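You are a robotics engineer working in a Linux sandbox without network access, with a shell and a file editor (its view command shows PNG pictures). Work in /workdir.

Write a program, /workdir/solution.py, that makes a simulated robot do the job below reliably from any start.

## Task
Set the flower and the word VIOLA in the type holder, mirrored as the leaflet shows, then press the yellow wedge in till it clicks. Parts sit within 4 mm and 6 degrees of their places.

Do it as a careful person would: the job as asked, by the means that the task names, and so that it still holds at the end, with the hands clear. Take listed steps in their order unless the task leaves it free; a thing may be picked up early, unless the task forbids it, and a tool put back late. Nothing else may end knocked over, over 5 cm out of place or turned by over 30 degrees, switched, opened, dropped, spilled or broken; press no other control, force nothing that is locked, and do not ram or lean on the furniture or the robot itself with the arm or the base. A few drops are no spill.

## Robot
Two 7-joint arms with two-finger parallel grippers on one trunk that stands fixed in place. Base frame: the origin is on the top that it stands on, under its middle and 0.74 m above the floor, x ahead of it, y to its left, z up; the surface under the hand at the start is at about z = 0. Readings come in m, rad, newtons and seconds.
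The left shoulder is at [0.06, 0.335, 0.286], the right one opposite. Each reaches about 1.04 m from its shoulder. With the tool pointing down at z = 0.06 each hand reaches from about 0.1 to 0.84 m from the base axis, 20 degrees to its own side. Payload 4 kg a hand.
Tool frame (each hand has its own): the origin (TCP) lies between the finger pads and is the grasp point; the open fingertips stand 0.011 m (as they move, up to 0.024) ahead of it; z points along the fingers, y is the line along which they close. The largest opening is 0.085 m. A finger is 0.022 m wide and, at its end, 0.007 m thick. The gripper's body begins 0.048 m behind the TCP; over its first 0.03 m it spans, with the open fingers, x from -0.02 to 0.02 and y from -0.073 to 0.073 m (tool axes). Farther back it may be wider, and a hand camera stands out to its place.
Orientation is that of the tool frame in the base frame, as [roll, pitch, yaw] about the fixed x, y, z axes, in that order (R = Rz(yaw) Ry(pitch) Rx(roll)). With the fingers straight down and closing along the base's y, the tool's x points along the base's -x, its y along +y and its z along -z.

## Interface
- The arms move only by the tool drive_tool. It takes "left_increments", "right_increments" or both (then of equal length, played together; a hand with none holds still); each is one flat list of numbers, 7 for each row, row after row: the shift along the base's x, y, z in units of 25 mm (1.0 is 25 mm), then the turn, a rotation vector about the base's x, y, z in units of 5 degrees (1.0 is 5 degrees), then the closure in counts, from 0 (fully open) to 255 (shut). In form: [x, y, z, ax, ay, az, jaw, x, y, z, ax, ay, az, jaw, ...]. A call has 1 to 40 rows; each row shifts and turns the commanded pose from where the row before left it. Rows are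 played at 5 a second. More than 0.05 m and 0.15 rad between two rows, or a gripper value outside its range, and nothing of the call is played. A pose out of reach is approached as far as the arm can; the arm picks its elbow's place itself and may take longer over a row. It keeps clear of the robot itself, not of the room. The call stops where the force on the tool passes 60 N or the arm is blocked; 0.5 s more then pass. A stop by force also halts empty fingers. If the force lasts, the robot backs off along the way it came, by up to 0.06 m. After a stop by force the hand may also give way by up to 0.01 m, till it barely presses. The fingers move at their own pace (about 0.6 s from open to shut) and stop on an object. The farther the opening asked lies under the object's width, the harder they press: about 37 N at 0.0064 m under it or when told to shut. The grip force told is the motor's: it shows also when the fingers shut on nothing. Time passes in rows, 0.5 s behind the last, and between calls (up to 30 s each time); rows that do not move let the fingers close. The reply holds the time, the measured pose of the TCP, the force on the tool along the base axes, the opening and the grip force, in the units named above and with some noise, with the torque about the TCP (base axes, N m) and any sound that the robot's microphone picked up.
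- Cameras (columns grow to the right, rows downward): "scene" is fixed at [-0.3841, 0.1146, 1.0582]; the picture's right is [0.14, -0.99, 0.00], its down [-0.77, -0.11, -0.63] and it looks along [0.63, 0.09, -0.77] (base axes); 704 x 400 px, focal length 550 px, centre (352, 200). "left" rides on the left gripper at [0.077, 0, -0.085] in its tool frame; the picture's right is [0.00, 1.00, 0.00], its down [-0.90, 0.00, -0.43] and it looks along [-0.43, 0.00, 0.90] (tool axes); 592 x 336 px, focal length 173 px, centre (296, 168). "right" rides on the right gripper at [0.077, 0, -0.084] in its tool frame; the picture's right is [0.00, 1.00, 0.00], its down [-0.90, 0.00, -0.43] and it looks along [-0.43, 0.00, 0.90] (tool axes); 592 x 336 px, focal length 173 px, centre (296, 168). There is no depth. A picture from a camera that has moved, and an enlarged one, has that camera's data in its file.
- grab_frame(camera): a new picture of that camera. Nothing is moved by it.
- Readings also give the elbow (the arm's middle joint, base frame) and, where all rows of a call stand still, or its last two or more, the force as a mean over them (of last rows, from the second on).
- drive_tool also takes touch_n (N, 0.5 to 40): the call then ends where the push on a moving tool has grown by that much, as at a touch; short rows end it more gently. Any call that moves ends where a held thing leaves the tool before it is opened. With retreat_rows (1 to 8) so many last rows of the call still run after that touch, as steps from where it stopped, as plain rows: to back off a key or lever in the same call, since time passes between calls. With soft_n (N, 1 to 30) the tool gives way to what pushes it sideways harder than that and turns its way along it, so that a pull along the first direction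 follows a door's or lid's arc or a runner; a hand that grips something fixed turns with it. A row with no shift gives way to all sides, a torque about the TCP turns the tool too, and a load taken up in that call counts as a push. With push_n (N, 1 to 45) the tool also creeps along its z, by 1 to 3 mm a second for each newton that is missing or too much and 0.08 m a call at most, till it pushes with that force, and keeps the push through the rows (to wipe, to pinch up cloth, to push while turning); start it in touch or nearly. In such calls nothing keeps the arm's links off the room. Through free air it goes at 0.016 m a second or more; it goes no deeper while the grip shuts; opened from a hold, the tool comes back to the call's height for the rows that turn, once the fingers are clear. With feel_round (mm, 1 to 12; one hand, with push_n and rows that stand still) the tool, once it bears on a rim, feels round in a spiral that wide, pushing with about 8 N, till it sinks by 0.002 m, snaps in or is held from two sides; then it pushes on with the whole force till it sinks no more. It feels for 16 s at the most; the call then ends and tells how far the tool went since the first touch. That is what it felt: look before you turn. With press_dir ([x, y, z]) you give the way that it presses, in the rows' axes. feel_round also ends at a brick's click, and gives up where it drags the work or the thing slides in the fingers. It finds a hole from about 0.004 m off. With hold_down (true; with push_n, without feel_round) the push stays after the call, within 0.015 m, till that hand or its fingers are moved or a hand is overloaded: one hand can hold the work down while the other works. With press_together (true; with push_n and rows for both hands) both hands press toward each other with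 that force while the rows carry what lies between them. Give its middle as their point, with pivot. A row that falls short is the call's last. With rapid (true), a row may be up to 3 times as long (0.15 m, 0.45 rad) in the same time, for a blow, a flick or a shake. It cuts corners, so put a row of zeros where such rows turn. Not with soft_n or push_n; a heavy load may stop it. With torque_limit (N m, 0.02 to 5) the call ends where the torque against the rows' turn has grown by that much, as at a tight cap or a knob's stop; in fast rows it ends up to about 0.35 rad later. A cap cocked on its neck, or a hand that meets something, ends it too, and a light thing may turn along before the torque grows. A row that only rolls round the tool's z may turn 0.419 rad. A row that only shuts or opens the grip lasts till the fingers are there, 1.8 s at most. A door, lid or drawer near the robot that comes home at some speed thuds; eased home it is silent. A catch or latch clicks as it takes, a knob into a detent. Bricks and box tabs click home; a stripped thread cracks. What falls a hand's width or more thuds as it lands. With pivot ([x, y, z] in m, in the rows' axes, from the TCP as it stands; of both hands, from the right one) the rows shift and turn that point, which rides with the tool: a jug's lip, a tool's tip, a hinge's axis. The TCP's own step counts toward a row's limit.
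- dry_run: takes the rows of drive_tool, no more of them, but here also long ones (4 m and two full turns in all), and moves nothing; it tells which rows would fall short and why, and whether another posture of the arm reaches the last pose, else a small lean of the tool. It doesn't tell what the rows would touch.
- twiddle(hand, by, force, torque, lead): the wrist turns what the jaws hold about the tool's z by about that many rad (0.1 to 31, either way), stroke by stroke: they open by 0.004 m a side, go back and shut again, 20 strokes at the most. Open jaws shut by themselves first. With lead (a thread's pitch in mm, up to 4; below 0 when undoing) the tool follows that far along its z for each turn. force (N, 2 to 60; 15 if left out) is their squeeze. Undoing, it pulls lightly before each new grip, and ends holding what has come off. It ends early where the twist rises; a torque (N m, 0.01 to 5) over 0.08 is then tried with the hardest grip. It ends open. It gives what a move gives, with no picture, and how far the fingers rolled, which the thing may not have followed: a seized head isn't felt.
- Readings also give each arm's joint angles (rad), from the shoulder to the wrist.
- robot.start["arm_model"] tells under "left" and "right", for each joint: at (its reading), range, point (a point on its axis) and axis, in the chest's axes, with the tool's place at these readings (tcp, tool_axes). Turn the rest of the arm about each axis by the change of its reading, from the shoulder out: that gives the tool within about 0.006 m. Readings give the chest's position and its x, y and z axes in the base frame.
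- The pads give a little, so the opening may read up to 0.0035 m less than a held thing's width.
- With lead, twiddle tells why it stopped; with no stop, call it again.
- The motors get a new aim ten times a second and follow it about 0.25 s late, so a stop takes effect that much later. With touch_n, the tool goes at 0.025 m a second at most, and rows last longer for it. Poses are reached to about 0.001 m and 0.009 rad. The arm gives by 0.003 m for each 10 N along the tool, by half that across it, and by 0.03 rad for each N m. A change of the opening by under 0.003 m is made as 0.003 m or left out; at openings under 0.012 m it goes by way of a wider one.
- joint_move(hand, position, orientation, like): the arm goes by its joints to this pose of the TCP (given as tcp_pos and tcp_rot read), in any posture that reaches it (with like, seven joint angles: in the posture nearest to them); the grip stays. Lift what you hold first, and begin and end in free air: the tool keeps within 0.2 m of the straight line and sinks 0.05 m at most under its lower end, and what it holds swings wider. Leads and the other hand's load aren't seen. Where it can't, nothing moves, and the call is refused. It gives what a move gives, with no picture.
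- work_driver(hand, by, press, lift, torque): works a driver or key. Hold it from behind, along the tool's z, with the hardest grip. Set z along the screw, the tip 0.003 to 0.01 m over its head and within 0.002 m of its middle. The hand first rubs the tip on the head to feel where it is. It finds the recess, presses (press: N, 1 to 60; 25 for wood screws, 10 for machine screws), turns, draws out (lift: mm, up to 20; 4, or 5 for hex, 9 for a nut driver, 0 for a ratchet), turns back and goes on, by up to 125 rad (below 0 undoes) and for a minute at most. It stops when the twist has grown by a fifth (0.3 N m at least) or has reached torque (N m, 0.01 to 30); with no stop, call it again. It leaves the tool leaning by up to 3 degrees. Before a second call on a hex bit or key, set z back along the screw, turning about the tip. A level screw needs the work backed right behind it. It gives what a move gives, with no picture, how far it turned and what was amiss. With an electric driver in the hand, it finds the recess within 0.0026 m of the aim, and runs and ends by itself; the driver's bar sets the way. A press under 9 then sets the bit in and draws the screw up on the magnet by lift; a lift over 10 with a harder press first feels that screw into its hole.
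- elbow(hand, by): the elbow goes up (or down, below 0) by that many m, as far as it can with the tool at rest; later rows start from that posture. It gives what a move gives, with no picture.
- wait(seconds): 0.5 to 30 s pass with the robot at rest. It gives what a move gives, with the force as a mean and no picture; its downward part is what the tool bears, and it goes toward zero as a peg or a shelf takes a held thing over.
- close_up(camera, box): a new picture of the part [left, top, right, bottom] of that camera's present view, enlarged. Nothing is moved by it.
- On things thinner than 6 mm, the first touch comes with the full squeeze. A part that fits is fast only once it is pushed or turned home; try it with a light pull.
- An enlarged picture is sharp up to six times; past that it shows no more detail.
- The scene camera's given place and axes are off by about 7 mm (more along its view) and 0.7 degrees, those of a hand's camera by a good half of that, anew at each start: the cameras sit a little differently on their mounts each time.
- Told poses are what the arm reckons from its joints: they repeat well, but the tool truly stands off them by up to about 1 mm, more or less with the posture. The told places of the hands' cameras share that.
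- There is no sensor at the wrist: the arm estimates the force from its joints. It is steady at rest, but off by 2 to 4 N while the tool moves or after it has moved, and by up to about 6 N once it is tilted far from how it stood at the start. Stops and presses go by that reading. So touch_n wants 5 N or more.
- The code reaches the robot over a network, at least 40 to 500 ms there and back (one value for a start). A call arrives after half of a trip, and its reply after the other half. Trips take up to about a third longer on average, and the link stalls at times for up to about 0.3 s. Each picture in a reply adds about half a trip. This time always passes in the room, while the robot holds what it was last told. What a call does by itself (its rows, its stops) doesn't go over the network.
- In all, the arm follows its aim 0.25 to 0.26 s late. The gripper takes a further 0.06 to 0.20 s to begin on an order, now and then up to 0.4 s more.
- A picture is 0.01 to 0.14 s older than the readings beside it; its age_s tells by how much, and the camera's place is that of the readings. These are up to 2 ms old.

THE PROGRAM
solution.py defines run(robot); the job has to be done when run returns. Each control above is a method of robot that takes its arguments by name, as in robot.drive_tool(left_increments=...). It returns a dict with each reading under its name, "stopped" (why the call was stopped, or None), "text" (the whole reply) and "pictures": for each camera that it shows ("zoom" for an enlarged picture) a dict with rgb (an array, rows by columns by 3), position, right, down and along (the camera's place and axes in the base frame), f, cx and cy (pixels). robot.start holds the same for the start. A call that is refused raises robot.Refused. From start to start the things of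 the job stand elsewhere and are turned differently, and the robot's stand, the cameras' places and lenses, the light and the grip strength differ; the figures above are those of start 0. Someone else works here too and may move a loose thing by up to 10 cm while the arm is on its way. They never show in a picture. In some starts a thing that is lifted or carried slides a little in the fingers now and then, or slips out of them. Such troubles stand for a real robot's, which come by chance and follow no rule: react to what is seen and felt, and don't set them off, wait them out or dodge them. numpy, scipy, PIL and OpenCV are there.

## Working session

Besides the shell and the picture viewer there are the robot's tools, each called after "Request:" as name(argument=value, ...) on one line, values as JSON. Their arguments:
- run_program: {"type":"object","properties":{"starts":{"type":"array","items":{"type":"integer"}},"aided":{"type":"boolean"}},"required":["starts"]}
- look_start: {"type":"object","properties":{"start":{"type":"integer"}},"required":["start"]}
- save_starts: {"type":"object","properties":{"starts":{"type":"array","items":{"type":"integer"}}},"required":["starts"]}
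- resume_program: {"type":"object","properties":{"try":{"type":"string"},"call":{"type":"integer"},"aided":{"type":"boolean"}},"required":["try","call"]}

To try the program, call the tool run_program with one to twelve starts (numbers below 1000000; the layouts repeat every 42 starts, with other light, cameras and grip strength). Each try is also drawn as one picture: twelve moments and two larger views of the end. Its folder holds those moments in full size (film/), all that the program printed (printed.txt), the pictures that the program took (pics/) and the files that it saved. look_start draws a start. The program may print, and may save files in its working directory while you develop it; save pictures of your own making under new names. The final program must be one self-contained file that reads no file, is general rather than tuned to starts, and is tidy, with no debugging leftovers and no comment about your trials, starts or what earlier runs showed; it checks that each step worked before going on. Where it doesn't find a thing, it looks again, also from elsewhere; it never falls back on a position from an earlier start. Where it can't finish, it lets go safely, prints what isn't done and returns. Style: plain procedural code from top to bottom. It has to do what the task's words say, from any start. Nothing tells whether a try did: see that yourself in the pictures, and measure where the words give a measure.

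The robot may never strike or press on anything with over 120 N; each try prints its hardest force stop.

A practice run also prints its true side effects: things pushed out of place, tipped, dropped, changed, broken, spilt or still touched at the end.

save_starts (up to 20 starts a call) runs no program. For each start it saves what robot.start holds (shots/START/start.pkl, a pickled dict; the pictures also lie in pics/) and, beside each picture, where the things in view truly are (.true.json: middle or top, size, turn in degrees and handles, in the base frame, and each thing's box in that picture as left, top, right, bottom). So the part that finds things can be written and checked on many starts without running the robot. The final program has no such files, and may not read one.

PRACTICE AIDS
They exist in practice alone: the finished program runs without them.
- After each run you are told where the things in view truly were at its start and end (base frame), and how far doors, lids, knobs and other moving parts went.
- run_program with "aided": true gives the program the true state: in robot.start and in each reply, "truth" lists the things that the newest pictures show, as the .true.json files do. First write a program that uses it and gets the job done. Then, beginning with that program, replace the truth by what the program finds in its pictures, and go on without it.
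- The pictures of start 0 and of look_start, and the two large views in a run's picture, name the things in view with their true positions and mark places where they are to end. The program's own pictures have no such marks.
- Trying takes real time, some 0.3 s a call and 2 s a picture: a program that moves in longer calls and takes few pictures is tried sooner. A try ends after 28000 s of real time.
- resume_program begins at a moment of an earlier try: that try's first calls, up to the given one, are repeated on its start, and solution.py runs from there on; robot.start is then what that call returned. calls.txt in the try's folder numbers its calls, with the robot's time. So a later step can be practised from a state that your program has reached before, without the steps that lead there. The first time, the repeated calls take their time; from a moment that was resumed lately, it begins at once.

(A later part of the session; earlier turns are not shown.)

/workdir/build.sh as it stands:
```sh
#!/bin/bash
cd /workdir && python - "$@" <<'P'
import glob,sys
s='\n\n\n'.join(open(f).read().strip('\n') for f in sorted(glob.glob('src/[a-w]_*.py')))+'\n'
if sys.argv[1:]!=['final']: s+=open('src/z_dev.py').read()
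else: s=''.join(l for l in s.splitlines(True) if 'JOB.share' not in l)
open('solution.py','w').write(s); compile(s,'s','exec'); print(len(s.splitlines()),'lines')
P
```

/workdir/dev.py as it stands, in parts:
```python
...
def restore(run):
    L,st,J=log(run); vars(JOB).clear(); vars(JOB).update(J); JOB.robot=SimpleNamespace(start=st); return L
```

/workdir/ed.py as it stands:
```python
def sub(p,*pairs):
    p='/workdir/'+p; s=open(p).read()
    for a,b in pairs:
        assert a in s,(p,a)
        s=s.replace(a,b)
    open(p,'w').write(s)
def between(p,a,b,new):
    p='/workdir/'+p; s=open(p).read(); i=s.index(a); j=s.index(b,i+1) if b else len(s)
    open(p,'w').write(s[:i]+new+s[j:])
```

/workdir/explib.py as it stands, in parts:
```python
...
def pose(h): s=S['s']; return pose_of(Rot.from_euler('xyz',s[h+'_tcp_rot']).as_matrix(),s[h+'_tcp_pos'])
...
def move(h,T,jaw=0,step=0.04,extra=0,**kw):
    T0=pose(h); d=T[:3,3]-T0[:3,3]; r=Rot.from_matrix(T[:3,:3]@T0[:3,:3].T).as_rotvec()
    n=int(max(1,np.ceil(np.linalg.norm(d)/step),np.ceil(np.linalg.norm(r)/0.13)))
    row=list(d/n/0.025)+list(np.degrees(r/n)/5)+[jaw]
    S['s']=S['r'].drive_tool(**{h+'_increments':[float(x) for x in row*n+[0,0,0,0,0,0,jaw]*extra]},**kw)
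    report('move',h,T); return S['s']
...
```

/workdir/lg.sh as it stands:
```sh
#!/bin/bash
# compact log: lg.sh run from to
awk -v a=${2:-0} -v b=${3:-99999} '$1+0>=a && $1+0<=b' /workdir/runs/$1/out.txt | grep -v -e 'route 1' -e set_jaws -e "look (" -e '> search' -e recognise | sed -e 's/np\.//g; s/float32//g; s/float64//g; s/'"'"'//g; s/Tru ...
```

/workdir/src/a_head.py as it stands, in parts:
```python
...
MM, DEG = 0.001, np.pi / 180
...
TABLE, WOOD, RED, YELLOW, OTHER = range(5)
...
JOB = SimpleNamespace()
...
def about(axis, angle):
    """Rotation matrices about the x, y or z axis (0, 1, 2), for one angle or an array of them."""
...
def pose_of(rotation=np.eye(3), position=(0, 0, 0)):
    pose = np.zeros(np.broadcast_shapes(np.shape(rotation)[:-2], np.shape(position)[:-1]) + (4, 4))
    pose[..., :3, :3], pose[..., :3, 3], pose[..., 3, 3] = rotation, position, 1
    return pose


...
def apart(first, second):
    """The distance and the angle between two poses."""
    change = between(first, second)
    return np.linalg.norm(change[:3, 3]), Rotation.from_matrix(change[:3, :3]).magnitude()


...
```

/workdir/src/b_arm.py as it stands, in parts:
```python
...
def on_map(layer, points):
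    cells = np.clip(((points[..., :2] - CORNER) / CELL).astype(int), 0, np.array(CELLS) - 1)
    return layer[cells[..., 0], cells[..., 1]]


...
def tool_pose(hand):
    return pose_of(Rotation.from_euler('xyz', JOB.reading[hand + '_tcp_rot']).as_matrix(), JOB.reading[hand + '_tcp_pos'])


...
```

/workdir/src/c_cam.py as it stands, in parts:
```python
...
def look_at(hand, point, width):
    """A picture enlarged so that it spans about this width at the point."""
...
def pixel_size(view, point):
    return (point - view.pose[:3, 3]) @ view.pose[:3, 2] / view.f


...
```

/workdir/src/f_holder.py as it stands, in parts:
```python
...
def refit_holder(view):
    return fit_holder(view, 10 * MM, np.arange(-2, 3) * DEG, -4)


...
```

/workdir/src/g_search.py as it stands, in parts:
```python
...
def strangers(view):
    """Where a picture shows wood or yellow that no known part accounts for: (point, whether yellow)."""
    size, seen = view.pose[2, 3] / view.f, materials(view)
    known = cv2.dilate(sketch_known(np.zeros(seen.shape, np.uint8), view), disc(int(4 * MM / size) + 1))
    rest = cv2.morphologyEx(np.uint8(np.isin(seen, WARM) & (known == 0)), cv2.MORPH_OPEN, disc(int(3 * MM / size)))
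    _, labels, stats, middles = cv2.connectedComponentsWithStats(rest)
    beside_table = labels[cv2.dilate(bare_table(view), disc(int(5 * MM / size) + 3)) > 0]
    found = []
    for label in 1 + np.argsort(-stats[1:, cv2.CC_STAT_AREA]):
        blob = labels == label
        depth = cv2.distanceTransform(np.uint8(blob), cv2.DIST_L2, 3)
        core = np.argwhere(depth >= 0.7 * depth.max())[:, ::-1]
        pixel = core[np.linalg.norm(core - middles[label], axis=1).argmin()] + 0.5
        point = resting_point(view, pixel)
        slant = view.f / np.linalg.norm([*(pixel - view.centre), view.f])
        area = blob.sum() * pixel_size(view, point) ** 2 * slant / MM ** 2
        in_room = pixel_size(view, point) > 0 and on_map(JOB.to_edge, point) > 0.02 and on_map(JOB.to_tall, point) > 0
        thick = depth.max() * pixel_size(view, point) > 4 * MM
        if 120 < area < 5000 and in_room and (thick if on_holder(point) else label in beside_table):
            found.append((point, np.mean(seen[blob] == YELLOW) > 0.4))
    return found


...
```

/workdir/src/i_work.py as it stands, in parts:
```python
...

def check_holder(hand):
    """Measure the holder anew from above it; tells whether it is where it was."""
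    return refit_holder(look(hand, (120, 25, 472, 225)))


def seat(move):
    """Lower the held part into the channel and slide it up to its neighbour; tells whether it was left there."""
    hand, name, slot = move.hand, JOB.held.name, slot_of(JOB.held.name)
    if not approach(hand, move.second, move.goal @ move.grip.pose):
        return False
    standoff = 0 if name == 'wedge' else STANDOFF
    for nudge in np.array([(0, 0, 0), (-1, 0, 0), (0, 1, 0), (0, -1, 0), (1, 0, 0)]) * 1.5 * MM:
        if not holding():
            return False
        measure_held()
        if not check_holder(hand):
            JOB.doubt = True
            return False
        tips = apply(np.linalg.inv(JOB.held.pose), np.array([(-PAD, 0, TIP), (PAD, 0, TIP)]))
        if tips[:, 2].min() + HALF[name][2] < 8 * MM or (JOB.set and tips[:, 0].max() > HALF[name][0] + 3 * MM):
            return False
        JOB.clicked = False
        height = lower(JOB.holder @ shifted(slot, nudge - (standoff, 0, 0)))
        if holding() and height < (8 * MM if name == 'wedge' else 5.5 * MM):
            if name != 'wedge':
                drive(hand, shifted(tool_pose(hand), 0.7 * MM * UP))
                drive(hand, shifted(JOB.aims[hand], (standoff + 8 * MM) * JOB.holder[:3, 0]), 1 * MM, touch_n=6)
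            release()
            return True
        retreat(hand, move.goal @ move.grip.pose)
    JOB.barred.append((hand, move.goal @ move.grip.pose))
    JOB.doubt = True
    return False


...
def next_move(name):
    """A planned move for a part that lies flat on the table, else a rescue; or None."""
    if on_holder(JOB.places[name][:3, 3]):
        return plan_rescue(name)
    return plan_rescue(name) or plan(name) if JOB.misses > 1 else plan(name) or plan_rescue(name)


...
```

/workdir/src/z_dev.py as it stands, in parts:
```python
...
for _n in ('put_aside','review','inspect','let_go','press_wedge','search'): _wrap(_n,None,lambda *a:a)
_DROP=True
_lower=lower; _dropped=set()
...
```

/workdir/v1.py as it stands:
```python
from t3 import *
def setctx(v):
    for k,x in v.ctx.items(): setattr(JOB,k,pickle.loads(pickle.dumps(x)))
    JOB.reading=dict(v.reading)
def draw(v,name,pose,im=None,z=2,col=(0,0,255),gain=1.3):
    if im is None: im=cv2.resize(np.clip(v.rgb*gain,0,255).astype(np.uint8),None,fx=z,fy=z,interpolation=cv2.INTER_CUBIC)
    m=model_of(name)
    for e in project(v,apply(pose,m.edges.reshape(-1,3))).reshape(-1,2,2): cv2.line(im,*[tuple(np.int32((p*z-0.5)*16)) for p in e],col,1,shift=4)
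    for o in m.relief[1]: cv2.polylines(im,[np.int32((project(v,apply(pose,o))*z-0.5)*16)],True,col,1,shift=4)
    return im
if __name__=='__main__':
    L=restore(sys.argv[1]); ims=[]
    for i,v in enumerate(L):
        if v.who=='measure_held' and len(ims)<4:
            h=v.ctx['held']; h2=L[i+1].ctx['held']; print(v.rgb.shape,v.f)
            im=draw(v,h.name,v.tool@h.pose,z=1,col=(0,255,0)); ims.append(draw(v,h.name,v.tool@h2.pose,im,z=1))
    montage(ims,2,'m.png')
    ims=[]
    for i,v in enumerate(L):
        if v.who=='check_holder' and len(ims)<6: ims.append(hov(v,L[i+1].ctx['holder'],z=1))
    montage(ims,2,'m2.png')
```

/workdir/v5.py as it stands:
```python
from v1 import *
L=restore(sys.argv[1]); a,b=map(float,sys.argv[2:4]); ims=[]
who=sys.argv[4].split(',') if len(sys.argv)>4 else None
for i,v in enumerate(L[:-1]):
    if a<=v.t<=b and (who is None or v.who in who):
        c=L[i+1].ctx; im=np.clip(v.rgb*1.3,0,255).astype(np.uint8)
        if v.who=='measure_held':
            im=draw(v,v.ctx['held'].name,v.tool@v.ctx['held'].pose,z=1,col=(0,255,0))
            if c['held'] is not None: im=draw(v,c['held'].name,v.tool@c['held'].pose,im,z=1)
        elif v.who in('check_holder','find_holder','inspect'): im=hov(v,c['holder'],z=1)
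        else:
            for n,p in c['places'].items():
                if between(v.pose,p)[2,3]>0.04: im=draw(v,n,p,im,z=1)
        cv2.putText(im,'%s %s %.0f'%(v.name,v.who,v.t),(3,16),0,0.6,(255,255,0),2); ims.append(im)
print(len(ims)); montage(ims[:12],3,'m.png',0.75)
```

View /workdir/m.png

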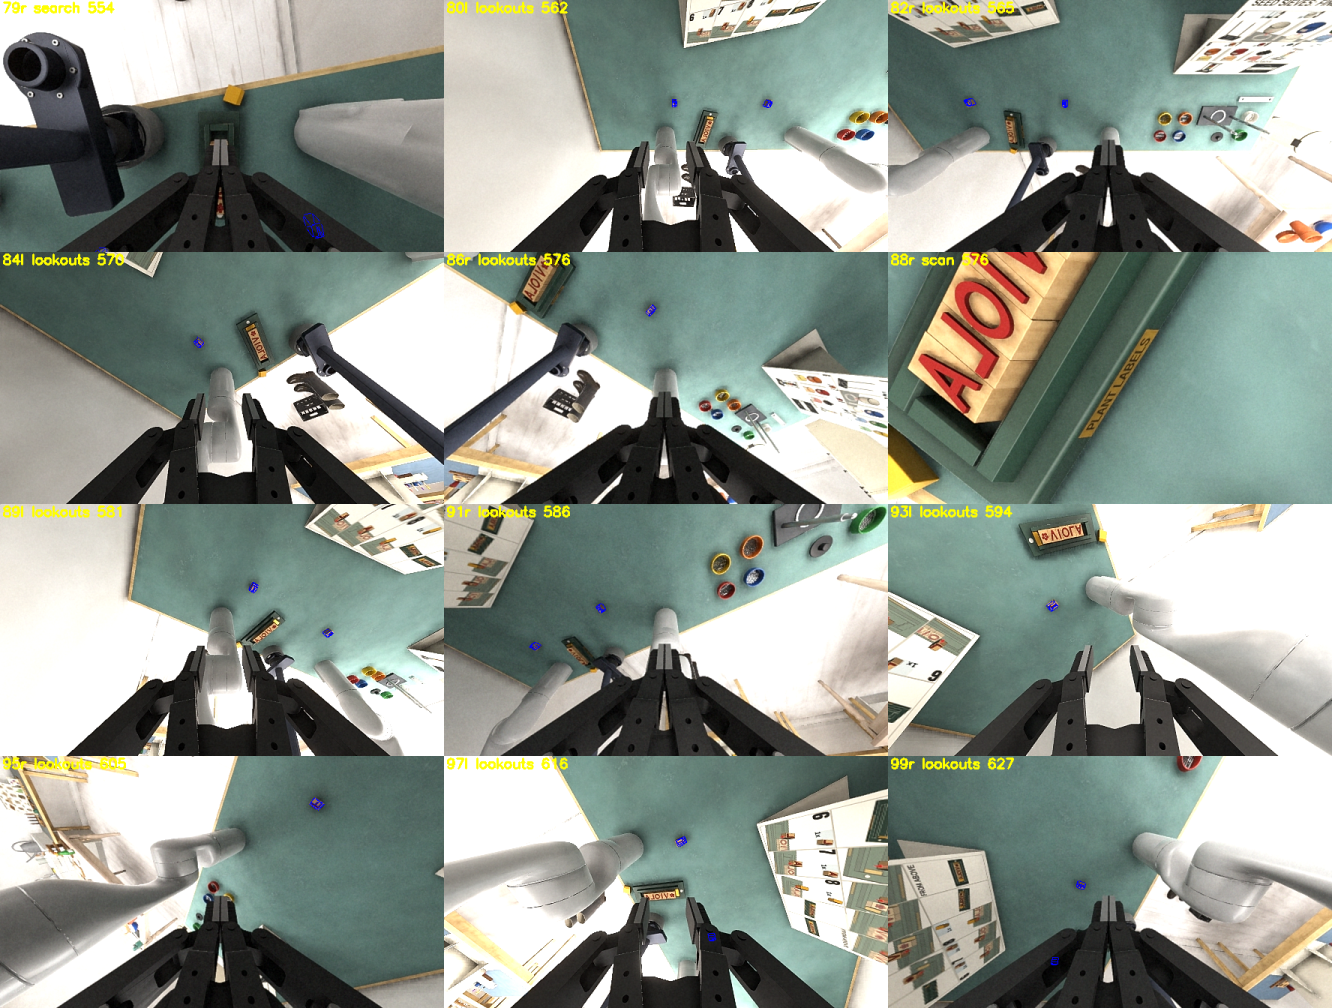

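```bash
cd /workdir; W=260 ./lg.sh 024_start55 716 765 | head -30; W=200 ./lg.sh 024_start49 425 535 | grep -v -e travel -e seen_set; python v5.py 024_start49 426 530 check_holder,measure_held
```

```text
 717.8 travel (r, False, [0.73, 0.85, -0.28, 1.76, 1.17, -0.36, -0.54], (354.3 299.9 110.6|160.6 23.2 179.4)) 
 717.8 set_down False 
 717.8 identify [303.0, 343.0] True None [(wedge, (308.0 345.9 7.8|36.3 -90.0 0.0), 0.95, TE(2.0 -1.1|-36.7) z8.0)]
 717.8 next_move (wedge, right, STAGE, 28, 50, -40, (308.0 345.9 7.8|36.3 -90.0 0.0), (350.0 150.0 14.8|0.0 0.0 -90.0), 4.5) cpu 3.5
 723.5 travel (l, True, [0.0, -0.3, 0.0, 1.2, 0.0, 1.7, 0.0], (341.6 328.8 618.4|179.9 -30.8 0.1)) 
 723.5 route 2 
 734.4 travel (r, True, [1.48, 0.9, 0.0, 1.55, -1.6, -0.61, 0.97], (296.9 338.0 105.4|-179.8 -50.3 36.3)) 
 734.4 identify [306.0, 347.0] True None [(wedge, (306.4 348.1 7.8|37.2 -90.0 0.0), 0.97, TE(0.4 1.1|-35.8) z8.0)]
 738.5 drive (r, z25.3, err, [-0.2, -0.5, -0.4], F, [0.6, -0.8, 3.8], gap, 0.0368, , {touch_n: 7}) 
 742.1 take (wedge, True) 
 742.1 travel (l, True, [0.0, -0.3, 0.0, 1.2, 0.0, 1.7, 0.0], (341.6 328.8 618.4|179.9 -30.8 0.1)) 
 742.1 route 2 
 742.1 REFUSED joint_move it found no way there; nothing moved
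 742.1 route 2 
 742.1 REFUSED joint_move it found no way there; nothing moved
 742.1 route 2 
 742.1 REFUSED joint_move it found no way there; nothing moved
 742.1 route 2 
 742.1 REFUSED joint_move it found no way there; nothing moved
 742.1 route 2 
 742.1 REFUSED joint_move it found no way there; nothing moved
 742.1 route 2 
 742.1 REFUSED joint_move it found no way there; nothing moved
 742.1 travel (r, False, [0.74, 0.63, 0.0, 2.04, -1.65, 0.5, -0.78], (295.3 340.2 105.8|-179.9 -49.9 37.0)) 
 742.1 set_down False 
 742.1 > put_aside ()
 742.1 travel (l, True, [0.0, -0.3, 0.0, 1.2, 0.0, 1.7, 0.0], (341.6 328.8 618.4|179.9 -30.8 0.1)) 
 754.8 travel (r, True, [1.38, 0.83, 0.0, 1.53, -2.02, -0.57, -1.77], (335.2 291.2 107.8|180.0 39.8 -149.9)) 
 754.8 measure_held ([0.94, (0.0 -0.0 0.5|0.0 0.0 0.0)], TE(0.3 -0.0|0.2) z96.0) 
 760.3 drive (r, z18.7, err, [-0.6, 0.7, 8.2], F, [-1.6, -1.9, 4.5], gap, 0.0281, STOP, {touch_n: 6}) 
 426.4 set_down True 
 426.4 next_move (wedge, left, sets, 28, 30, 30, (350.0 300.0 14.8|0.0 0.0 90.0), (187.6 376.9 31.0|-0.0 0.0 51.4), 3.3) 
 435.3 identify [350.0, 300.0] True None [(wedge, (350.0 298.4 14.8|-0.0 0.0 90.0), 0.93, TE(-1.0 -1.6|0.0) z15.0)]
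 439.0 drive (l, z38.1, err, [0.1, 0.5, -0.2], F, [-0.8, -3.2, 1.6], gap, 0.0367, , {touch_n: 7}) 
 442.1 take (wedge, True) 
 444.3 measure_held ([0.93, (0.0 -0.0 -0.0|0.0 3.0 0.0)], TE(-0.8 -1.1|0.3) z111.0) 
 444.3 fit_holder (False_, [0.3, 0.0], (223.9 422.4 0.0|-0.0 0.0 51.4), TE(0.9 1.4|0.4) z14.0) 
 444.3 seat False 
 444.3 > put_aside ()
 446.7 measure_held ([0.89, (0.5 0.0 -1.5|-0.0 -0.0 -0.0)], TE(0.4 -0.5|-0.2) z95.0) 
 451.9 drive (l, z30.6, err, [0.4, 0.0, 7.1], F, [1.1, 0.2, 1.3], gap, 0.0281, STOP, {touch_n: 6}) 
 451.9 lower -1.9 
 455.0 set_down True 
 455.0 > review ()
 463.3 fit_holder (True, [0.73, 48.76], (226.3 421.2 -0.0|-0.0 0.0 51.4), TE(3.3 0.2|0.4) z14.0) 
 463.3 fit_holder (True, [0.73, 50.53], (226.3 421.2 -0.0|-0.0 0.0 51.4), TE(3.3 0.2|0.4) z14.0) 
 463.3 > inspect ()
 464.9 fit_holder (True, [0.69, 51.19], (226.5 421.2 -0.0|-0.0 0.0 51.4), TE(3.5 0.2|0.4) z14.0) 
 464.9 next_move (wedge, left, sets, 28, 30, 30, (350.0 400.0 14.8|0.0 0.0 90.0), (190.3 375.9 31.0|-0.0 0.0 51.4), 3.0) 
 473.9 identify [351.0, 401.0] True None [(wedge, (350.4 399.7 14.8|0.0 0.0 89.8), 0.92, TE(-0.6 -1.3|-0.2) z15.0)]
 477.6 drive (l, z38.1, err, [0.3, -0.3, -0.0], F, [2.5, -1.7, 2.6], gap, 0.0367, , {touch_n: 7}) 
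 480.9 take (wedge, True) 
 482.8 measure_held ([0.97, (0.5 -0.0 -4.0|0.0 3.0 0.0)], TE(-0.8 -0.1|0.4) z107.0) 
 482.8 fit_holder (False_, [0.25, 0.0], (226.6 421.5 -0.0|-0.0 0.0 51.4), TE(3.6 0.5|0.4) z14.0) 
 482.8 seat False 
 482.8 > put_aside ()
 485.4 measure_held ([0.95, (0.5 0.0 -5.5|-0.0 3.0 0.0)], TE(-0.5 -0.4|0.1) z91.0) 
 490.3 drive (l, z34.6, err, [0.4, -0.4, 8.2], F, [2.0, -0.1, 2.6], gap, 0.0281, STOP, {touch_n: 6}) 
 490.3 lower -0.8 
 493.4 set_down True 
 493.4 > review ()
 501.6 fit_holder (True, [0.69, 47.05], (226.5 421.4 0.0|-0.0 0.0 51.4), TE(3.5 0.4|0.4) z14.0) 
 501.6 fit_holder (True, [0.69, 50.77], (226.5 421.4 0.0|-0.0 0.0 51.4), TE(3.5 0.4|0.4) z14.0) 
 501.6 > inspect ()
 503.1 fit_holder (True, [0.69, 51.72], (226.4 421.3 -0.0|-0.0 0.0 51.5), TE(3.4 0.3|0.5) z14.0) 
 503.1 next_move (wedge, left, sets, 28, 30, 30, (350.0 400.0 14.8|0.0 0.0 90.0), (190.3 376.0 31.0|-0.0 0.0 51.5), 2.9) 
 512.0 identify [351.0, 400.0] True None [(wedge, (350.5 398.4 14.8|-0.0 0.0 90.4), 0.93, TE(-0.5 -1.6|0.4) z15.0)]
 515.9 drive (l, z38.1, err, [-0.1, -0.1, 0.1], F, [2.8, -0.9, 0.6], gap, 0.0367, , {touch_n: 7}) 
 519.0 take (wedge, True) 
 520.8 measure_held ([0.94, (0.5 -0.0 -0.5|-0.0 3.0 0.0)], TE(-0.6 -0.4|0.7) z111.0) 
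 520.8 fit_holder (True, [0.58, 0.0], (225.5 422.5 -0.0|-0.0 0.0 50.6), TE(2.5 1.5|-0.4) z14.0) 
 524.3 drive (l, z45.8, err, [-0.4, -0.0, 31.8], F, [1.0, 0.4, 2.6], gap, 0.0281, STOP, {touch_n: 6}) 
 524.3 lower 22.8 
 526.2 measure_held ([0.96, (1.0 0.0 -0.5|0.0 0.0 -0.0)], TE(-0.3 -0.5|0.4) z111.0) 
 526.2 fit_holder (True, [0.43, 0.0], (224.5 423.3 -0.0|-0.0 0.0 52.3), TE(1.5 2.3|1.3) z14.0) 
 531.1 drive (l, z45.9, err, [-0.4, -0.3, 9.4], F, [1.3, -1.0, 0.6], gap, 0.0281, STOP, {touch_n: 6}) 
 531.1 lower 0.4 
 534.2 seat True 
 534.2 > press_wedge (left,)
10
```

View /workdir/m.png

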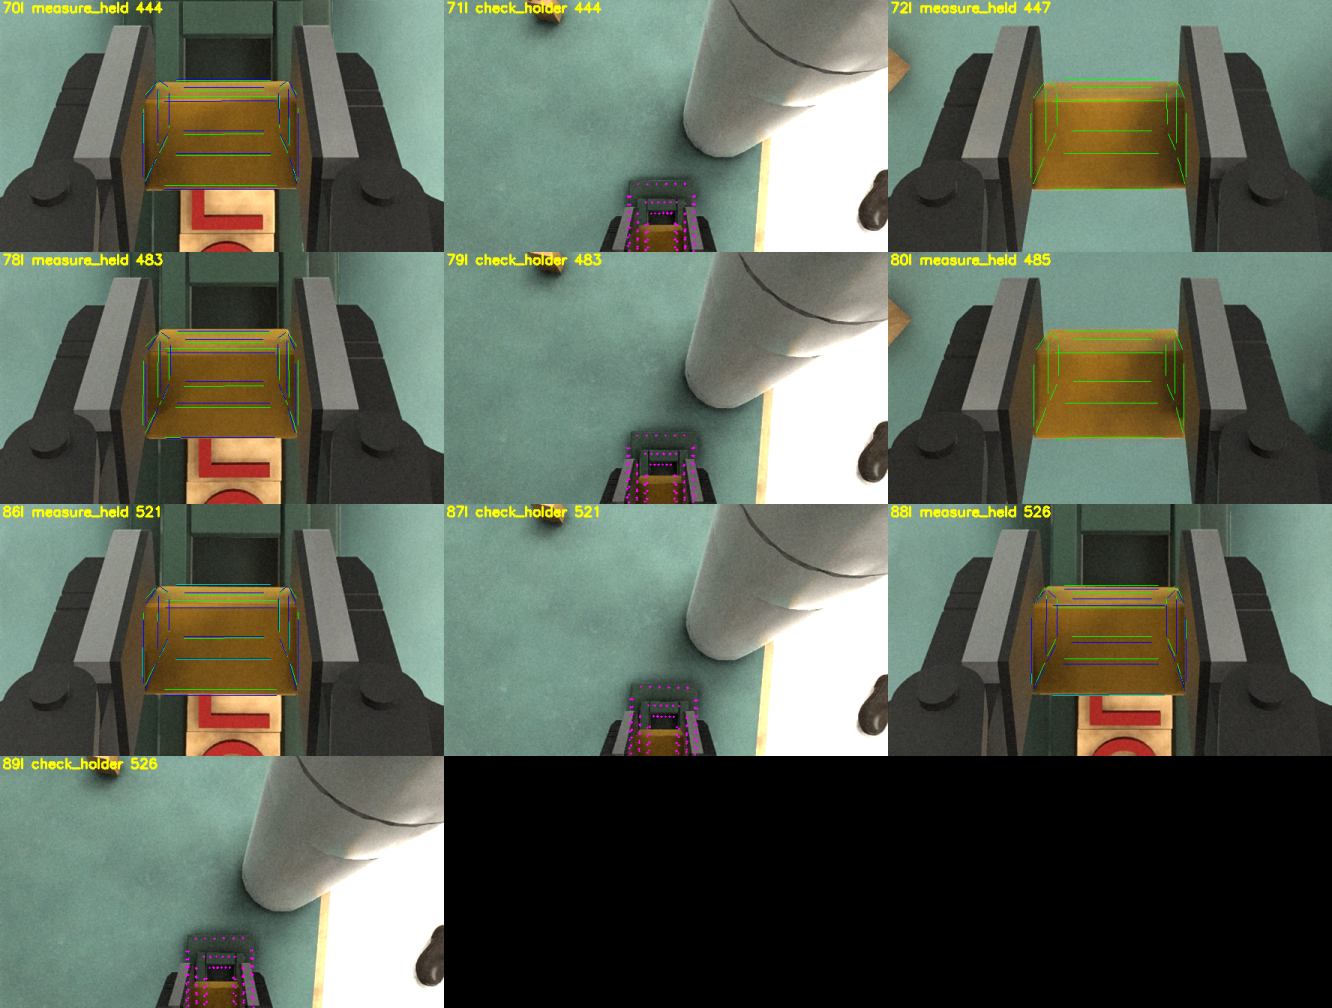

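```bash
cd /workdir; python - <<'E'
from ed import *
between('src/i_work.py','def check_holder(','def seat(','''def check_holder(hand, point):
    """Measure the holder anew, from above a point of it; tells whether it is where it was."""
    return refit_holder(look_at(hand, point + 0.03 * tool_pose(hand)[:3, 0], 0.42))


''')
sub('src/i_work.py',("if not check_holder(hand):","if not check_holder(hand, move.goal[:3, 3]):"))
sub('src/g_search.py',('''        in_room = pixel_size(view, point) > 0 and on_map(JOB.to_edge, point) > 0.02 and on_map(JOB.to_tall, point) > 0
''','''        border = 0 if np.isin(seen[blob], (RED, YELLOW)).mean() > 0.1 else 0.02
        in_room = pixel_size(view, point) > 0 and on_map(JOB.to_edge, point) > border and on_map(JOB.to_tall, point) > 0
'''))
E
cat > t34.py <<'E'
from v1 import *
L=restore('024_start52')
for v in L:
    if v.t>553 and v.who in('search','lookouts'):
        setctx(v); print(v.name,[( (p*1000).round().tolist(),y,round(float(on_map(JOB.to_edge,p)),3)) for p,y in strangers(v)])
JOB.places['wedge']=pose_of(about(2,63*DEG)@about(1,-90*DEG),[-0.033,0.186,0.008]); JOB.barred=[]
m=next_move('wedge'); print(m and (m.hand,m.grip.blind,ps(m.start@m.grip.pose),ps(m.goal)))
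# false alarms in all surveys
n=0
for d in sorted(glob.glob('runs/02[0-4]*')):
    L=restore(d[5:])
    for v in L:
        if v.who in('lookouts','search') or (v.who=='survey' and v.pose[2,3]<0.65):
            setctx(v)
            if JOB.holder is None: JOB.holder=L[-1].ctx['holder']
            n+=1
            for p,y in strangers(v):
                if on_map(JOB.to_edge,p)<=0.02 and apart(JOB.holder,pose_of(position=p))[0]<0.7: print(d,v.name,p.round(3),y)
print(n)
E
OMP_NUM_THREADS=1 python t34.py
```

```text
79r []
80l [([165.0, -611.0, 13.0], np.True_, 0.2), ([76.0, -577.0, 13.0], np.False_, 0.11)]
82r [([159.0, -589.0, 13.0], np.True_, 0.19), ([148.0, -697.0, 13.0], np.False_, 0.18), ([44.0, -588.0, 13.0], np.False_, 0.08), ([-28.0, 180.0, 13.0], np.True_, 0.01)]
84l [([-24.0, 183.0, 13.0], np.True_, 0.01)]
86r [([-31.0, 183.0, 13.0], np.True_, 0.0), ([158.0, -681.0, 13.0], np.False_, 0.19), ([154.0, -608.0, 13.0], np.True_, 0.19), ([54.0, -598.0, 13.0], np.False_, 0.09), ([90.0, 94.0, 29.0], np.False_, 0.13)]
89l [([163.0, -632.0, 13.0], np.True_, 0.2), ([76.0, -577.0, 13.0], np.False_, 0.11), ([-23.0, 189.0, 13.0], np.False_, 0.01)]
91r [([152.0, -701.0, 13.0], np.False_, 0.19), ([152.0, -603.0, 13.0], np.True_, 0.19), ([43.0, -589.0, 13.0], np.False_, 0.08), ([-31.0, 177.0, 13.0], np.True_, 0.0)]
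93l [([-31.0, 181.0, 13.0], np.True_, 0.0)]
95r [([68.0, -569.0, 13.0], np.False_, 0.1), ([156.0, -566.0, 13.0], np.True_, 0.19)]
97l [([-28.0, 192.0, 13.0], np.True_, 0.01)]
99r [([72.0, -561.0, 13.0], np.False_, 0.11)]
('right', False, '(-33.0 186.0 25.5|180.0 0.0 -27.0)', '(350.0 100.0 7.8|30.0 -90.0 0.0)')
runs/024_start52 82r [-0.028  0.18   0.013] True
runs/024_start52 84l [-0.024  0.183  0.013] True
runs/024_start52 86r [-0.031  0.183  0.013] True
runs/024_start52 89l [-0.023  0.189  0.013] False
runs/024_start52 91r [-0.031  0.177  0.013] True
runs/024_start52 93l [-0.031  0.181  0.013] True
runs/024_start52 97l [-0.028  0.192  0.013] True
445<sys>:0: UserWarning: Gimbal lock detected. Setting third angle to zero since it is not possible to uniquely determine all angles.
```

```bash
cd /workdir; sed -i 's/border = 0 if np.isin/border = -0.01 if np.isin/' src/g_search.py; OMP_NUM_THREADS=1 python t34.py 2>&1 | tail -12; sed -i 's/^_DROP=True/_DROP=False/' src/z_dev.py; ./build.sh
```

```text
95r [([68.0, -569.0, 13.0], np.False_, 0.1), ([156.0, -566.0, 13.0], np.True_, 0.19)]
97l [([-28.0, 192.0, 13.0], np.True_, 0.01)]
99r [([72.0, -561.0, 13.0], np.False_, 0.11)]
('right', False, '(-33.0 186.0 25.5|180.0 0.0 -27.0)', '(350.0 100.0 7.8|30.0 -90.0 0.0)')
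runs/024_start52 82r [-0.028  0.18   0.013] True
runs/024_start52 84l [-0.024  0.183  0.013] True
runs/024_start52 86r [-0.031  0.183  0.013] True
runs/024_start52 89l [-0.023  0.189  0.013] False
runs/024_start52 91r [-0.031  0.177  0.013] True
runs/024_start52 93l [-0.031  0.181  0.013] True
runs/024_start52 97l [-0.028  0.192  0.013] True
445
1504 lines
```

Request:
run_program(starts=[59,60,61,62,63,64,65,66,67,68,69,91], aided=true)

```text
start 59: the program ran to its end; ended at 382 s after 228 calls; force stops 0; side effects: none; picture: runs/025_start59/film.png
truly, at the start (base frame, m): type holder middle [0.19, -0.045, 0.014], turned 88.0 degrees; flower block middle [0.301, -0.034, 0.013], turned -117.0 degrees; letter v block middle [0.334, 0.217, 0.013], turned -59.0 degrees; letter i block middle [0.271, -0.161, 0.013], turned 102.0 degrees; letter o block middle [0.154, 0.104, 0.013], turned -43.0 degrees; letter l block middle [0.344, 0.145, 0.013], turned -151.0 degrees; letter a block middle [0.032, 0.102, 0.013], turned -81.0 degrees; yellow wedge middle [0.258, 0.177, 0.008], turned -149.0 degrees; leaflet middle [0.567, -0.035, 0.133], turned -91.0 degrees; letter f block middle [0.178, -0.18, 0.013], turned -96.0 degrees; letter t block middle [0.178, 0.24, 0.013], turned -86.0 degrees
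truly, at the end (base frame, m): type holder middle [0.19, -0.045, 0.014], turned 88.0 degrees; flower block middle [0.191, 0.012, 0.029], turned 88.0 degrees; letter v block middle [0.191, -0.01, 0.029], turned 88.0 degrees; letter i block middle [0.191, -0.026, 0.029], turned 88.0 degrees; letter o block middle [0.19, -0.044, 0.029], turned -92.0 degrees; letter l block middle [0.189, -0.064, 0.029], turned 88.0 degrees; letter a block middle [0.188, -0.083, 0.029], turned 88.0 degrees; yellow wedge middle [0.188, -0.104, 0.031], turned 89.0 degrees
The line is set and the wedge has clicked.

start 60: the program ran to its end; ended at 406 s after 249 calls; force stops 0; side effects: none; picture: runs/025_start60/film.png
truly, at the start (base frame, m): type holder middle [0.377, -0.077, 0.014], turned -172.0 degrees; flower block middle [0.291, -0.229, 0.013], turned -148.0 degrees; letter v block middle [0.316, 0.188, 0.013], turned 58.0 degrees; letter i block middle [0.18, 0.056, 0.013], turned -144.0 degrees; letter o block middle [0.239, 0.056, 0.013], turned -118.0 degrees; letter l block middle [0.437, 0.122, 0.013], turned -168.0 degrees; letter a block middle [0.069, -0.066, 0.013], turned 85.0 degrees; yellow wedge middle [0.385, 0.182, 0.008], turned 40.0 degrees; leaflet middle [0.597, -0.055, 0.133], turned -90.0 degrees; letter t block middle [0.228, 0.19, 0.013], turned -86.0 degrees; letter f block middle [0.228, -0.23, 0.013], turned -96.0 degrees
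truly, at the end (base frame, m): type holder middle [0.377, -0.077, 0.014], turned -172.0 degrees; flower block middle [0.321, -0.085, 0.029], turned -172.0 degrees; letter v block middle [0.342, -0.082, 0.029], turned -172.0 degrees; letter i block middle [0.359, -0.08, 0.029], turned -172.0 degrees; letter o block middle [0.376, -0.078, 0.029], turned -172.0 degrees; letter l block middle [0.396, -0.075, 0.029], turned -172.0 degrees; letter a block middle [0.415, -0.072, 0.029], turned -172.0 degrees; yellow wedge middle [0.436, -0.069, 0.031], turned -172.0 degrees
The line is set and the wedge has clicked.

start 61: the program ran to its end; ended at 392 s after 205 calls; force stops 0; side effects: none; picture: runs/025_start61/film.png
truly, at the start (base frame, m): type holder middle [0.242, -0.079, 0.014], turned 99.0 degrees; flower block middle [0.123, -0.133, 0.013], turned 94.0 degrees; letter v block middle [0.186, 0.066, 0.013], turned -86.0 degrees; letter i block middle [0.364, -0.114, 0.013], turned 138.0 degrees; letter o block middle [0.332, -0.064, 0.013], turned 100.0 degrees; letter l block middle [0.343, -0.227, 0.013], turned 82.0 degrees; letter a block middle [0.145, -0.014, 0.013], turned -125.0 degrees; yellow wedge middle [0.379, -0.01, 0.008], turned 108.0 degrees; leaflet middle [0.567, -0.111, 0.133], turned -80.0 degrees; letter f block middle [0.228, -0.33, 0.013], turned -96.0 degrees; letter t block middle [0.228, 0.09, 0.013], turned -86.0 degrees
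truly, at the end (base frame, m): type holder middle [0.242, -0.079, 0.014], turned 99.0 degrees; flower block middle [0.234, -0.023, 0.029], turned 99.0 degrees; letter v block middle [0.237, -0.045, 0.029], turned 99.0 degrees; letter i block middle [0.239, -0.061, 0.029], turned 99.0 degrees; letter o block middle [0.242, -0.078, 0.029], turned 99.0 degrees; letter l block middle [0.245, -0.098, 0.029], turned 99.0 degrees; letter a block middle [0.248, -0.117, 0.029], turned 99.0 degrees; yellow wedge middle [0.251, -0.138, 0.031], turned 99.0 degrees
The line is set and the wedge has clicked.

start 62: the program ran to its end; ended at 433 s after 221 calls; force stops 0; side effects: none; picture: runs/025_start62/film.png
truly, at the start (base frame, m): type holder middle [0.173, -0.177, 0.014], turned -95.0 degrees; flower block middle [0.222, -0.009, 0.013], turned 32.0 degrees; letter v block middle [0.289, -0.202, 0.013], turned 161.0 degrees; letter o block middle [0.161, -0.006, 0.013], turned -107.0 degrees; letter l block middle [0.065, -0.117, 0.013], turned -71.0 degrees; letter a block middle [0.308, -0.15, 0.013], turned 76.0 degrees; yellow wedge middle [0.297, -0.262, 0.008], turned 22.0 degrees; leaflet middle [0.503, -0.263, 0.133], turned -95.0 degrees; letter t block middle [0.178, 0.04, 0.013], turned -86.0 degrees; letter f block middle [0.178, -0.38, 0.013], turned -96.0 degrees
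truly, at the end (base frame, m): type holder middle [0.173, -0.177, 0.014], turned -95.0 degrees; flower block middle [0.167, -0.234, 0.029], turned -95.0 degrees; letter v block middle [0.17, -0.212, 0.029], turned -95.0 degrees; letter i block middle [0.171, -0.196, 0.029], turned 85.0 degrees; letter o block middle [0.173, -0.178, 0.029], turned -95.0 degrees; letter l block middle [0.175, -0.158, 0.029], turned -95.0 degrees; letter a block middle [0.176, -0.139, 0.029], turned -95.0 degrees; yellow wedge middle [0.178, -0.119, 0.031], turned 85.0 degrees
The line is set and the wedge has clicked.

start 63: the program ran to its end; ended at 321 s after 213 calls; force stops 0; side effects: none; picture: runs/025_start63/film.png
truly, at the start (base frame, m): type holder middle [0.263, -0.137, 0.014], turned -93.0 degrees; flower block middle [0.438, -0.097, 0.013], turned 0.0 degrees; letter v block middle [0.148, 0.16, 0.013], turned 81.0 degrees; letter i block middle [0.39, -0.259, 0.013], turned -131.0 degrees; letter o block middle [0.193, 0.002, 0.013], turned -97.0 degrees; letter l block middle [0.393, -0.205, 0.013], turned -47.0 degrees; letter a block middle [0.185, -0.074, 0.013], turned -77.0 degrees; yellow wedge middle [0.332, 0.2, 0.008], turned -175.0 degrees; leaflet middle [0.644, -0.043, 0.133], turned -88.0 degrees; letter t block middle [0.228, 0.09, 0.013], turned -86.0 degrees; letter f block middle [0.228, -0.33, 0.013], turned -96.0 degrees
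truly, at the end (base frame, m): type holder middle [0.263, -0.137, 0.014], turned -93.0 degrees; flower block middle [0.26, -0.193, 0.029], turned -93.0 degrees; letter v block middle [0.262, -0.172, 0.029], turned -93.0 degrees; letter i block middle [0.263, -0.155, 0.029], turned -93.0 degrees; letter o block middle [0.263, -0.138, 0.029], turned -93.0 degrees; letter l block middle [0.264, -0.118, 0.029], turned -93.0 degrees; letter a block middle [0.266, -0.099, 0.029], turned -93.0 degrees; yellow wedge middle [0.267, -0.078, 0.031], turned 87.0 degrees
The line is set and the wedge has clicked.

start 64: the program ran to its end; ended at 331 s after 207 calls; force stops 0; side effects: none; picture: runs/025_start64/film.png
truly, at the start (base frame, m): type holder middle [0.295, 0.08, 0.014], turned -64.0 degrees; flower block middle [0.381, 0.319, 0.013], turned 156.0 degrees; letter v block middle [0.509, 0.218, 0.013], turned 102.0 degrees; letter i block middle [0.512, 0.346, 0.013], turned -121.0 degrees; letter o block middle [0.444, 0.181, 0.013], turned 67.0 degrees; letter l block middle [0.331, 0.28, 0.013], turned -45.0 degrees; letter a block middle [0.395, 0.126, 0.013], turned 92.0 degrees; yellow wedge middle [0.186, 0.322, 0.008], turned -116.0 degrees; letter t block middle [0.437, 0.397, 0.013], turned -131.0 degrees; leaflet middle [0.598, 0.05, 0.133], turned -132.0 degrees; letter f block middle [0.14, 0.1, 0.013], turned -141.0 degrees
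truly, at the end (base frame, m): type holder middle [0.295, 0.08, 0.014], turned -64.0 degrees; flower block middle [0.32, 0.029, 0.029], turned -64.0 degrees; letter v block middle [0.311, 0.048, 0.029], turned -64.0 degrees; letter i block middle [0.303, 0.063, 0.029], turned 116.0 degrees; letter o block middle [0.295, 0.079, 0.029], turned 116.0 degrees; letter l block middle [0.287, 0.097, 0.029], turned -64.0 degrees; letter a block middle [0.279, 0.115, 0.029], turned -64.0 degrees; yellow wedge middle [0.269, 0.133, 0.031], turned -64.0 degrees
The line is set and the wedge has clicked.

start 65: the program ran to its end; ended at 309 s after 207 calls; force stops 0; side effects: none; picture: runs/025_start65/film.png
truly, at the start (base frame, m): type holder middle [0.283, -0.116, 0.014], turned 94.0 degrees; flower block middle [0.182, -0.276, 0.013], turned -172.0 degrees; letter v block middle [0.387, -0.172, 0.013], turned 78.0 degrees; letter i block middle [0.392, -0.119, 0.013], turned 168.0 degrees; letter o block middle [0.122, -0.005, 0.013], turned 157.0 degrees; letter l block middle [0.346, -0.347, 0.013], turned 179.0 degrees; letter a block middle [0.177, -0.224, 0.013], turned -13.0 degrees; yellow wedge middle [0.429, -0.015, 0.008], turned -117.0 degrees; leaflet middle [0.643, -0.153, 0.133], turned -92.0 degrees; letter f block middle [0.228, -0.33, 0.013], turned -96.0 degrees; leaflet middle [0.447, -1.0, 0.133], turned -90.0 degrees; letter t block middle [0.228, 0.09, 0.013], turned -86.0 degrees
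truly, at the end (base frame, m): type holder middle [0.283, -0.116, 0.014], turned 94.0 degrees; flower block middle [0.279, -0.06, 0.029], turned 94.0 degrees; letter v block middle [0.28, -0.081, 0.029], turned 94.0 degrees; letter i block middle [0.282, -0.098, 0.029], turned -86.0 degrees; letter o block middle [0.283, -0.115, 0.029], turned 94.0 degrees; letter l block middle [0.284, -0.135, 0.029], turned 94.0 degrees; letter a block middle [0.286, -0.155, 0.029], turned 94.0 degrees; yellow wedge middle [0.286, -0.175, 0.031], turned 94.0 degrees
The line is set and the wedge has clicked.

start 66: the program ran to its end; ended at 1198 s after 582 calls; force stops 0; side effects: none; picture: runs/025_start66/film.png
truly, at the start (base frame, m): type holder middle [0.314, 0.283, 0.014], turned -129.0 degrees; flower block middle [0.202, 0.349, 0.013], turned 67.0 degrees; letter v block middle [0.263, 0.438, 0.013], turned 123.0 degrees; letter i block middle [0.402, 0.205, 0.013], turned 53.0 degrees; letter o block middle [0.307, 0.14, 0.013], turned 154.0 degrees; letter l block middle [0.299, 0.399, 0.013], turned -93.0 degrees; letter a block middle [0.171, 0.166, 0.013], turned 68.0 degrees; yellow wedge middle [0.351, 0.192, 0.008], turned 136.0 degrees; leaflet middle [0.602, 0.003, 0.133], turned -142.0 degrees; letter t block middle [0.437, 0.398, 0.013], turned -131.0 degrees; letter f block middle [0.14, 0.1, 0.013], turned -141.0 degrees
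truly, at the end (base frame, m): type holder middle [0.314, 0.283, 0.014], turned -129.0 degrees; flower block middle [0.279, 0.239, 0.029], turned -129.0 degrees; letter v block middle [0.292, 0.256, 0.029], turned -129.0 degrees; letter i block middle [0.303, 0.269, 0.029], turned 51.0 degrees; letter o block middle [0.314, 0.282, 0.029], turned -129.0 degrees; letter l block middle [0.327, 0.298, 0.029], turned -130.0 degrees; letter a block middle [0.161, 0.145, 0.011], turned -129.0 degrees; yellow wedge middle [0.351, 0.192, 0.008], turned 136.0 degrees
Not done, because the A could not be set. Still to set: A, wedge.

start 67: the program ran to its end; ended at 356 s after 228 calls; force stops 0; side effects: none; picture: runs/025_start67/film.png
truly, at the start (base frame, m): type holder middle [0.179, 0.001, 0.014], turned 174.0 degrees; flower block middle [0.249, -0.215, 0.013], turned 72.0 degrees; letter v block middle [0.243, 0.121, 0.013], turned -26.0 degrees; letter i block middle [0.255, -0.086, 0.013], turned -130.0 degrees; letter o block middle [0.28, -0.147, 0.013], turned 118.0 degrees; letter l block middle [0.209, -0.116, 0.013], turned 167.0 degrees; letter a block middle [0.174, -0.216, 0.013], turned -164.0 degrees; yellow wedge middle [0.321, 0.15, 0.008], turned -34.0 degrees; leaflet middle [0.566, -0.133, 0.133], turned -81.0 degrees; letter f block middle [0.178, -0.28, 0.013], turned -96.0 degrees
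truly, at the end (base frame, m): type holder middle [0.179, 0.001, 0.014], turned 174.0 degrees; flower block middle [0.123, 0.007, 0.029], turned 174.0 degrees; letter v block middle [0.144, 0.005, 0.029], turned 174.0 degrees; letter i block middle [0.161, 0.003, 0.029], turned 174.0 degrees; letter o block middle [0.178, 0.001, 0.029], turned 174.0 degrees; letter l block middle [0.198, 0.0, 0.029], turned 174.0 degrees; letter a block middle [0.217, -0.003, 0.029], turned 175.0 degrees; yellow wedge middle [0.238, -0.005, 0.031], turned 174.0 degrees
The line is set and the wedge has clicked.

start 68: the program ran to its end; ended at 370 s after 204 calls; force stops 0; side effects: none; picture: runs/025_start68/film.png
truly, at the start (base frame, m): type holder middle [0.219, -0.062, 0.014], turned -94.0 degrees; flower block middle [0.312, -0.048, 0.013], turned -40.0 degrees; letter v block middle [0.225, 0.12, 0.013], turned 162.0 degrees; letter i block middle [-0.022, -0.168, 0.013], turned 111.0 degrees; letter o block middle [0.123, 0.033, 0.013], turned 110.0 degrees; letter l block middle [0.116, -0.069, 0.013], turned -156.0 degrees; letter a block middle [0.279, -0.194, 0.013], turned 3.0 degrees; yellow wedge middle [0.321, 0.075, 0.008], turned 77.0 degrees; leaflet middle [0.542, -0.075, 0.133], turned -104.0 degrees; letter t block middle [0.178, 0.14, 0.013], turned -86.0 degrees
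truly, at the end (base frame, m): type holder middle [0.219, -0.062, 0.014], turned -94.0 degrees; flower block middle [0.216, -0.118, 0.029], turned -94.0 degrees; letter v block middle [0.217, -0.097, 0.029], turned -93.0 degrees; letter i block middle [0.219, -0.08, 0.029], turned 87.0 degrees; letter o block middle [0.219, -0.063, 0.029], turned 87.0 degrees; letter l block middle [0.22, -0.043, 0.029], turned -93.0 degrees; letter a block middle [0.222, -0.024, 0.029], turned -93.0 degrees; yellow wedge middle [0.223, -0.003, 0.031], turned -93.0 degrees
The line is set and the wedge has clicked.

start 69: the program ran to its end; ended at 414 s after 233 calls; force stops 0; side effects: none; picture: runs/025_start69/film.png
truly, at the start (base frame, m): type holder middle [0.339, 0.273, 0.014], turned -146.0 degrees; flower block middle [0.189, 0.334, 0.013], turned -21.0 degrees; letter v block middle [0.244, 0.306, 0.013], turned 93.0 degrees; letter i block middle [0.133, -0.042, 0.013], turned -7.0 degrees; letter o block middle [0.164, 0.266, 0.013], turned -15.0 degrees; letter l block middle [0.378, 0.159, 0.013], turned 124.0 degrees; letter a block middle [0.243, 0.164, 0.013], turned -125.0 degrees; yellow wedge middle [0.123, 0.164, 0.008], turned -117.0 degrees; letter t block middle [0.437, 0.398, 0.013], turned -131.0 degrees; leaflet middle [0.49, 0.003, 0.133], turned -144.0 degrees; letter f block middle [0.14, 0.1, 0.013], turned -141.0 degrees
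truly, at the end (base frame, m): type holder middle [0.339, 0.273, 0.014], turned -146.0 degrees; flower block middle [0.293, 0.241, 0.029], turned -146.0 degrees; letter v block middle [0.31, 0.253, 0.029], turned -146.0 degrees; letter i block middle [0.324, 0.263, 0.029], turned 34.0 degrees; letter o block middle [0.338, 0.273, 0.029], turned -146.0 degrees; letter l block middle [0.355, 0.284, 0.029], turned -145.0 degrees; letter a block middle [0.371, 0.295, 0.029], turned -146.0 degrees; yellow wedge middle [0.388, 0.307, 0.031], turned -145.0 degrees
The line is set and the wedge has clicked.

start 91: the program ran to its end; ended at 265 s after 200 calls; force stops 0; side effects: none; picture: runs/025_start91/film.png
truly, at the start (base frame, m): type holder middle [0.223, 0.421, 0.014], turned 51.0 degrees; flower block middle [0.298, 0.248, 0.013], turned 69.0 degrees; letter v block middle [0.438, 0.08, 0.013], turned -115.0 degrees; letter i block middle [0.413, 0.22, 0.013], turned -165.0 degrees; letter o block middle [0.349, 0.126, 0.013], turned 6.0 degrees; letter l block middle [0.303, 0.321, 0.013], turned 86.0 degrees; letter a block middle [0.198, 0.122, 0.013], turned 11.0 degrees; yellow wedge middle [0.126, 0.177, 0.008], turned 147.0 degrees; leaflet middle [0.599, 0.02, 0.133], turned -131.0 degrees; letter f block middle [0.14, 0.1, 0.013], turned -141.0 degrees; letter t block middle [0.437, 0.397, 0.013], turned -131.0 degrees
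truly, at the end (base frame, m): type holder middle [0.223, 0.421, 0.014], turned 51.0 degrees; flower block middle [0.258, 0.465, 0.029], turned 51.0 degrees; letter v block middle [0.246, 0.448, 0.029], turned 51.0 degrees; letter i block middle [0.235, 0.435, 0.029], turned -129.0 degrees; letter o block middle [0.224, 0.422, 0.029], turned 51.0 degrees; letter l block middle [0.212, 0.406, 0.029], turned 51.0 degrees; letter a block middle [0.199, 0.391, 0.029], turned 51.0 degrees; yellow wedge middle [0.186, 0.375, 0.031], turned 51.0 degrees
The line is set and the wedge has clicked.
```

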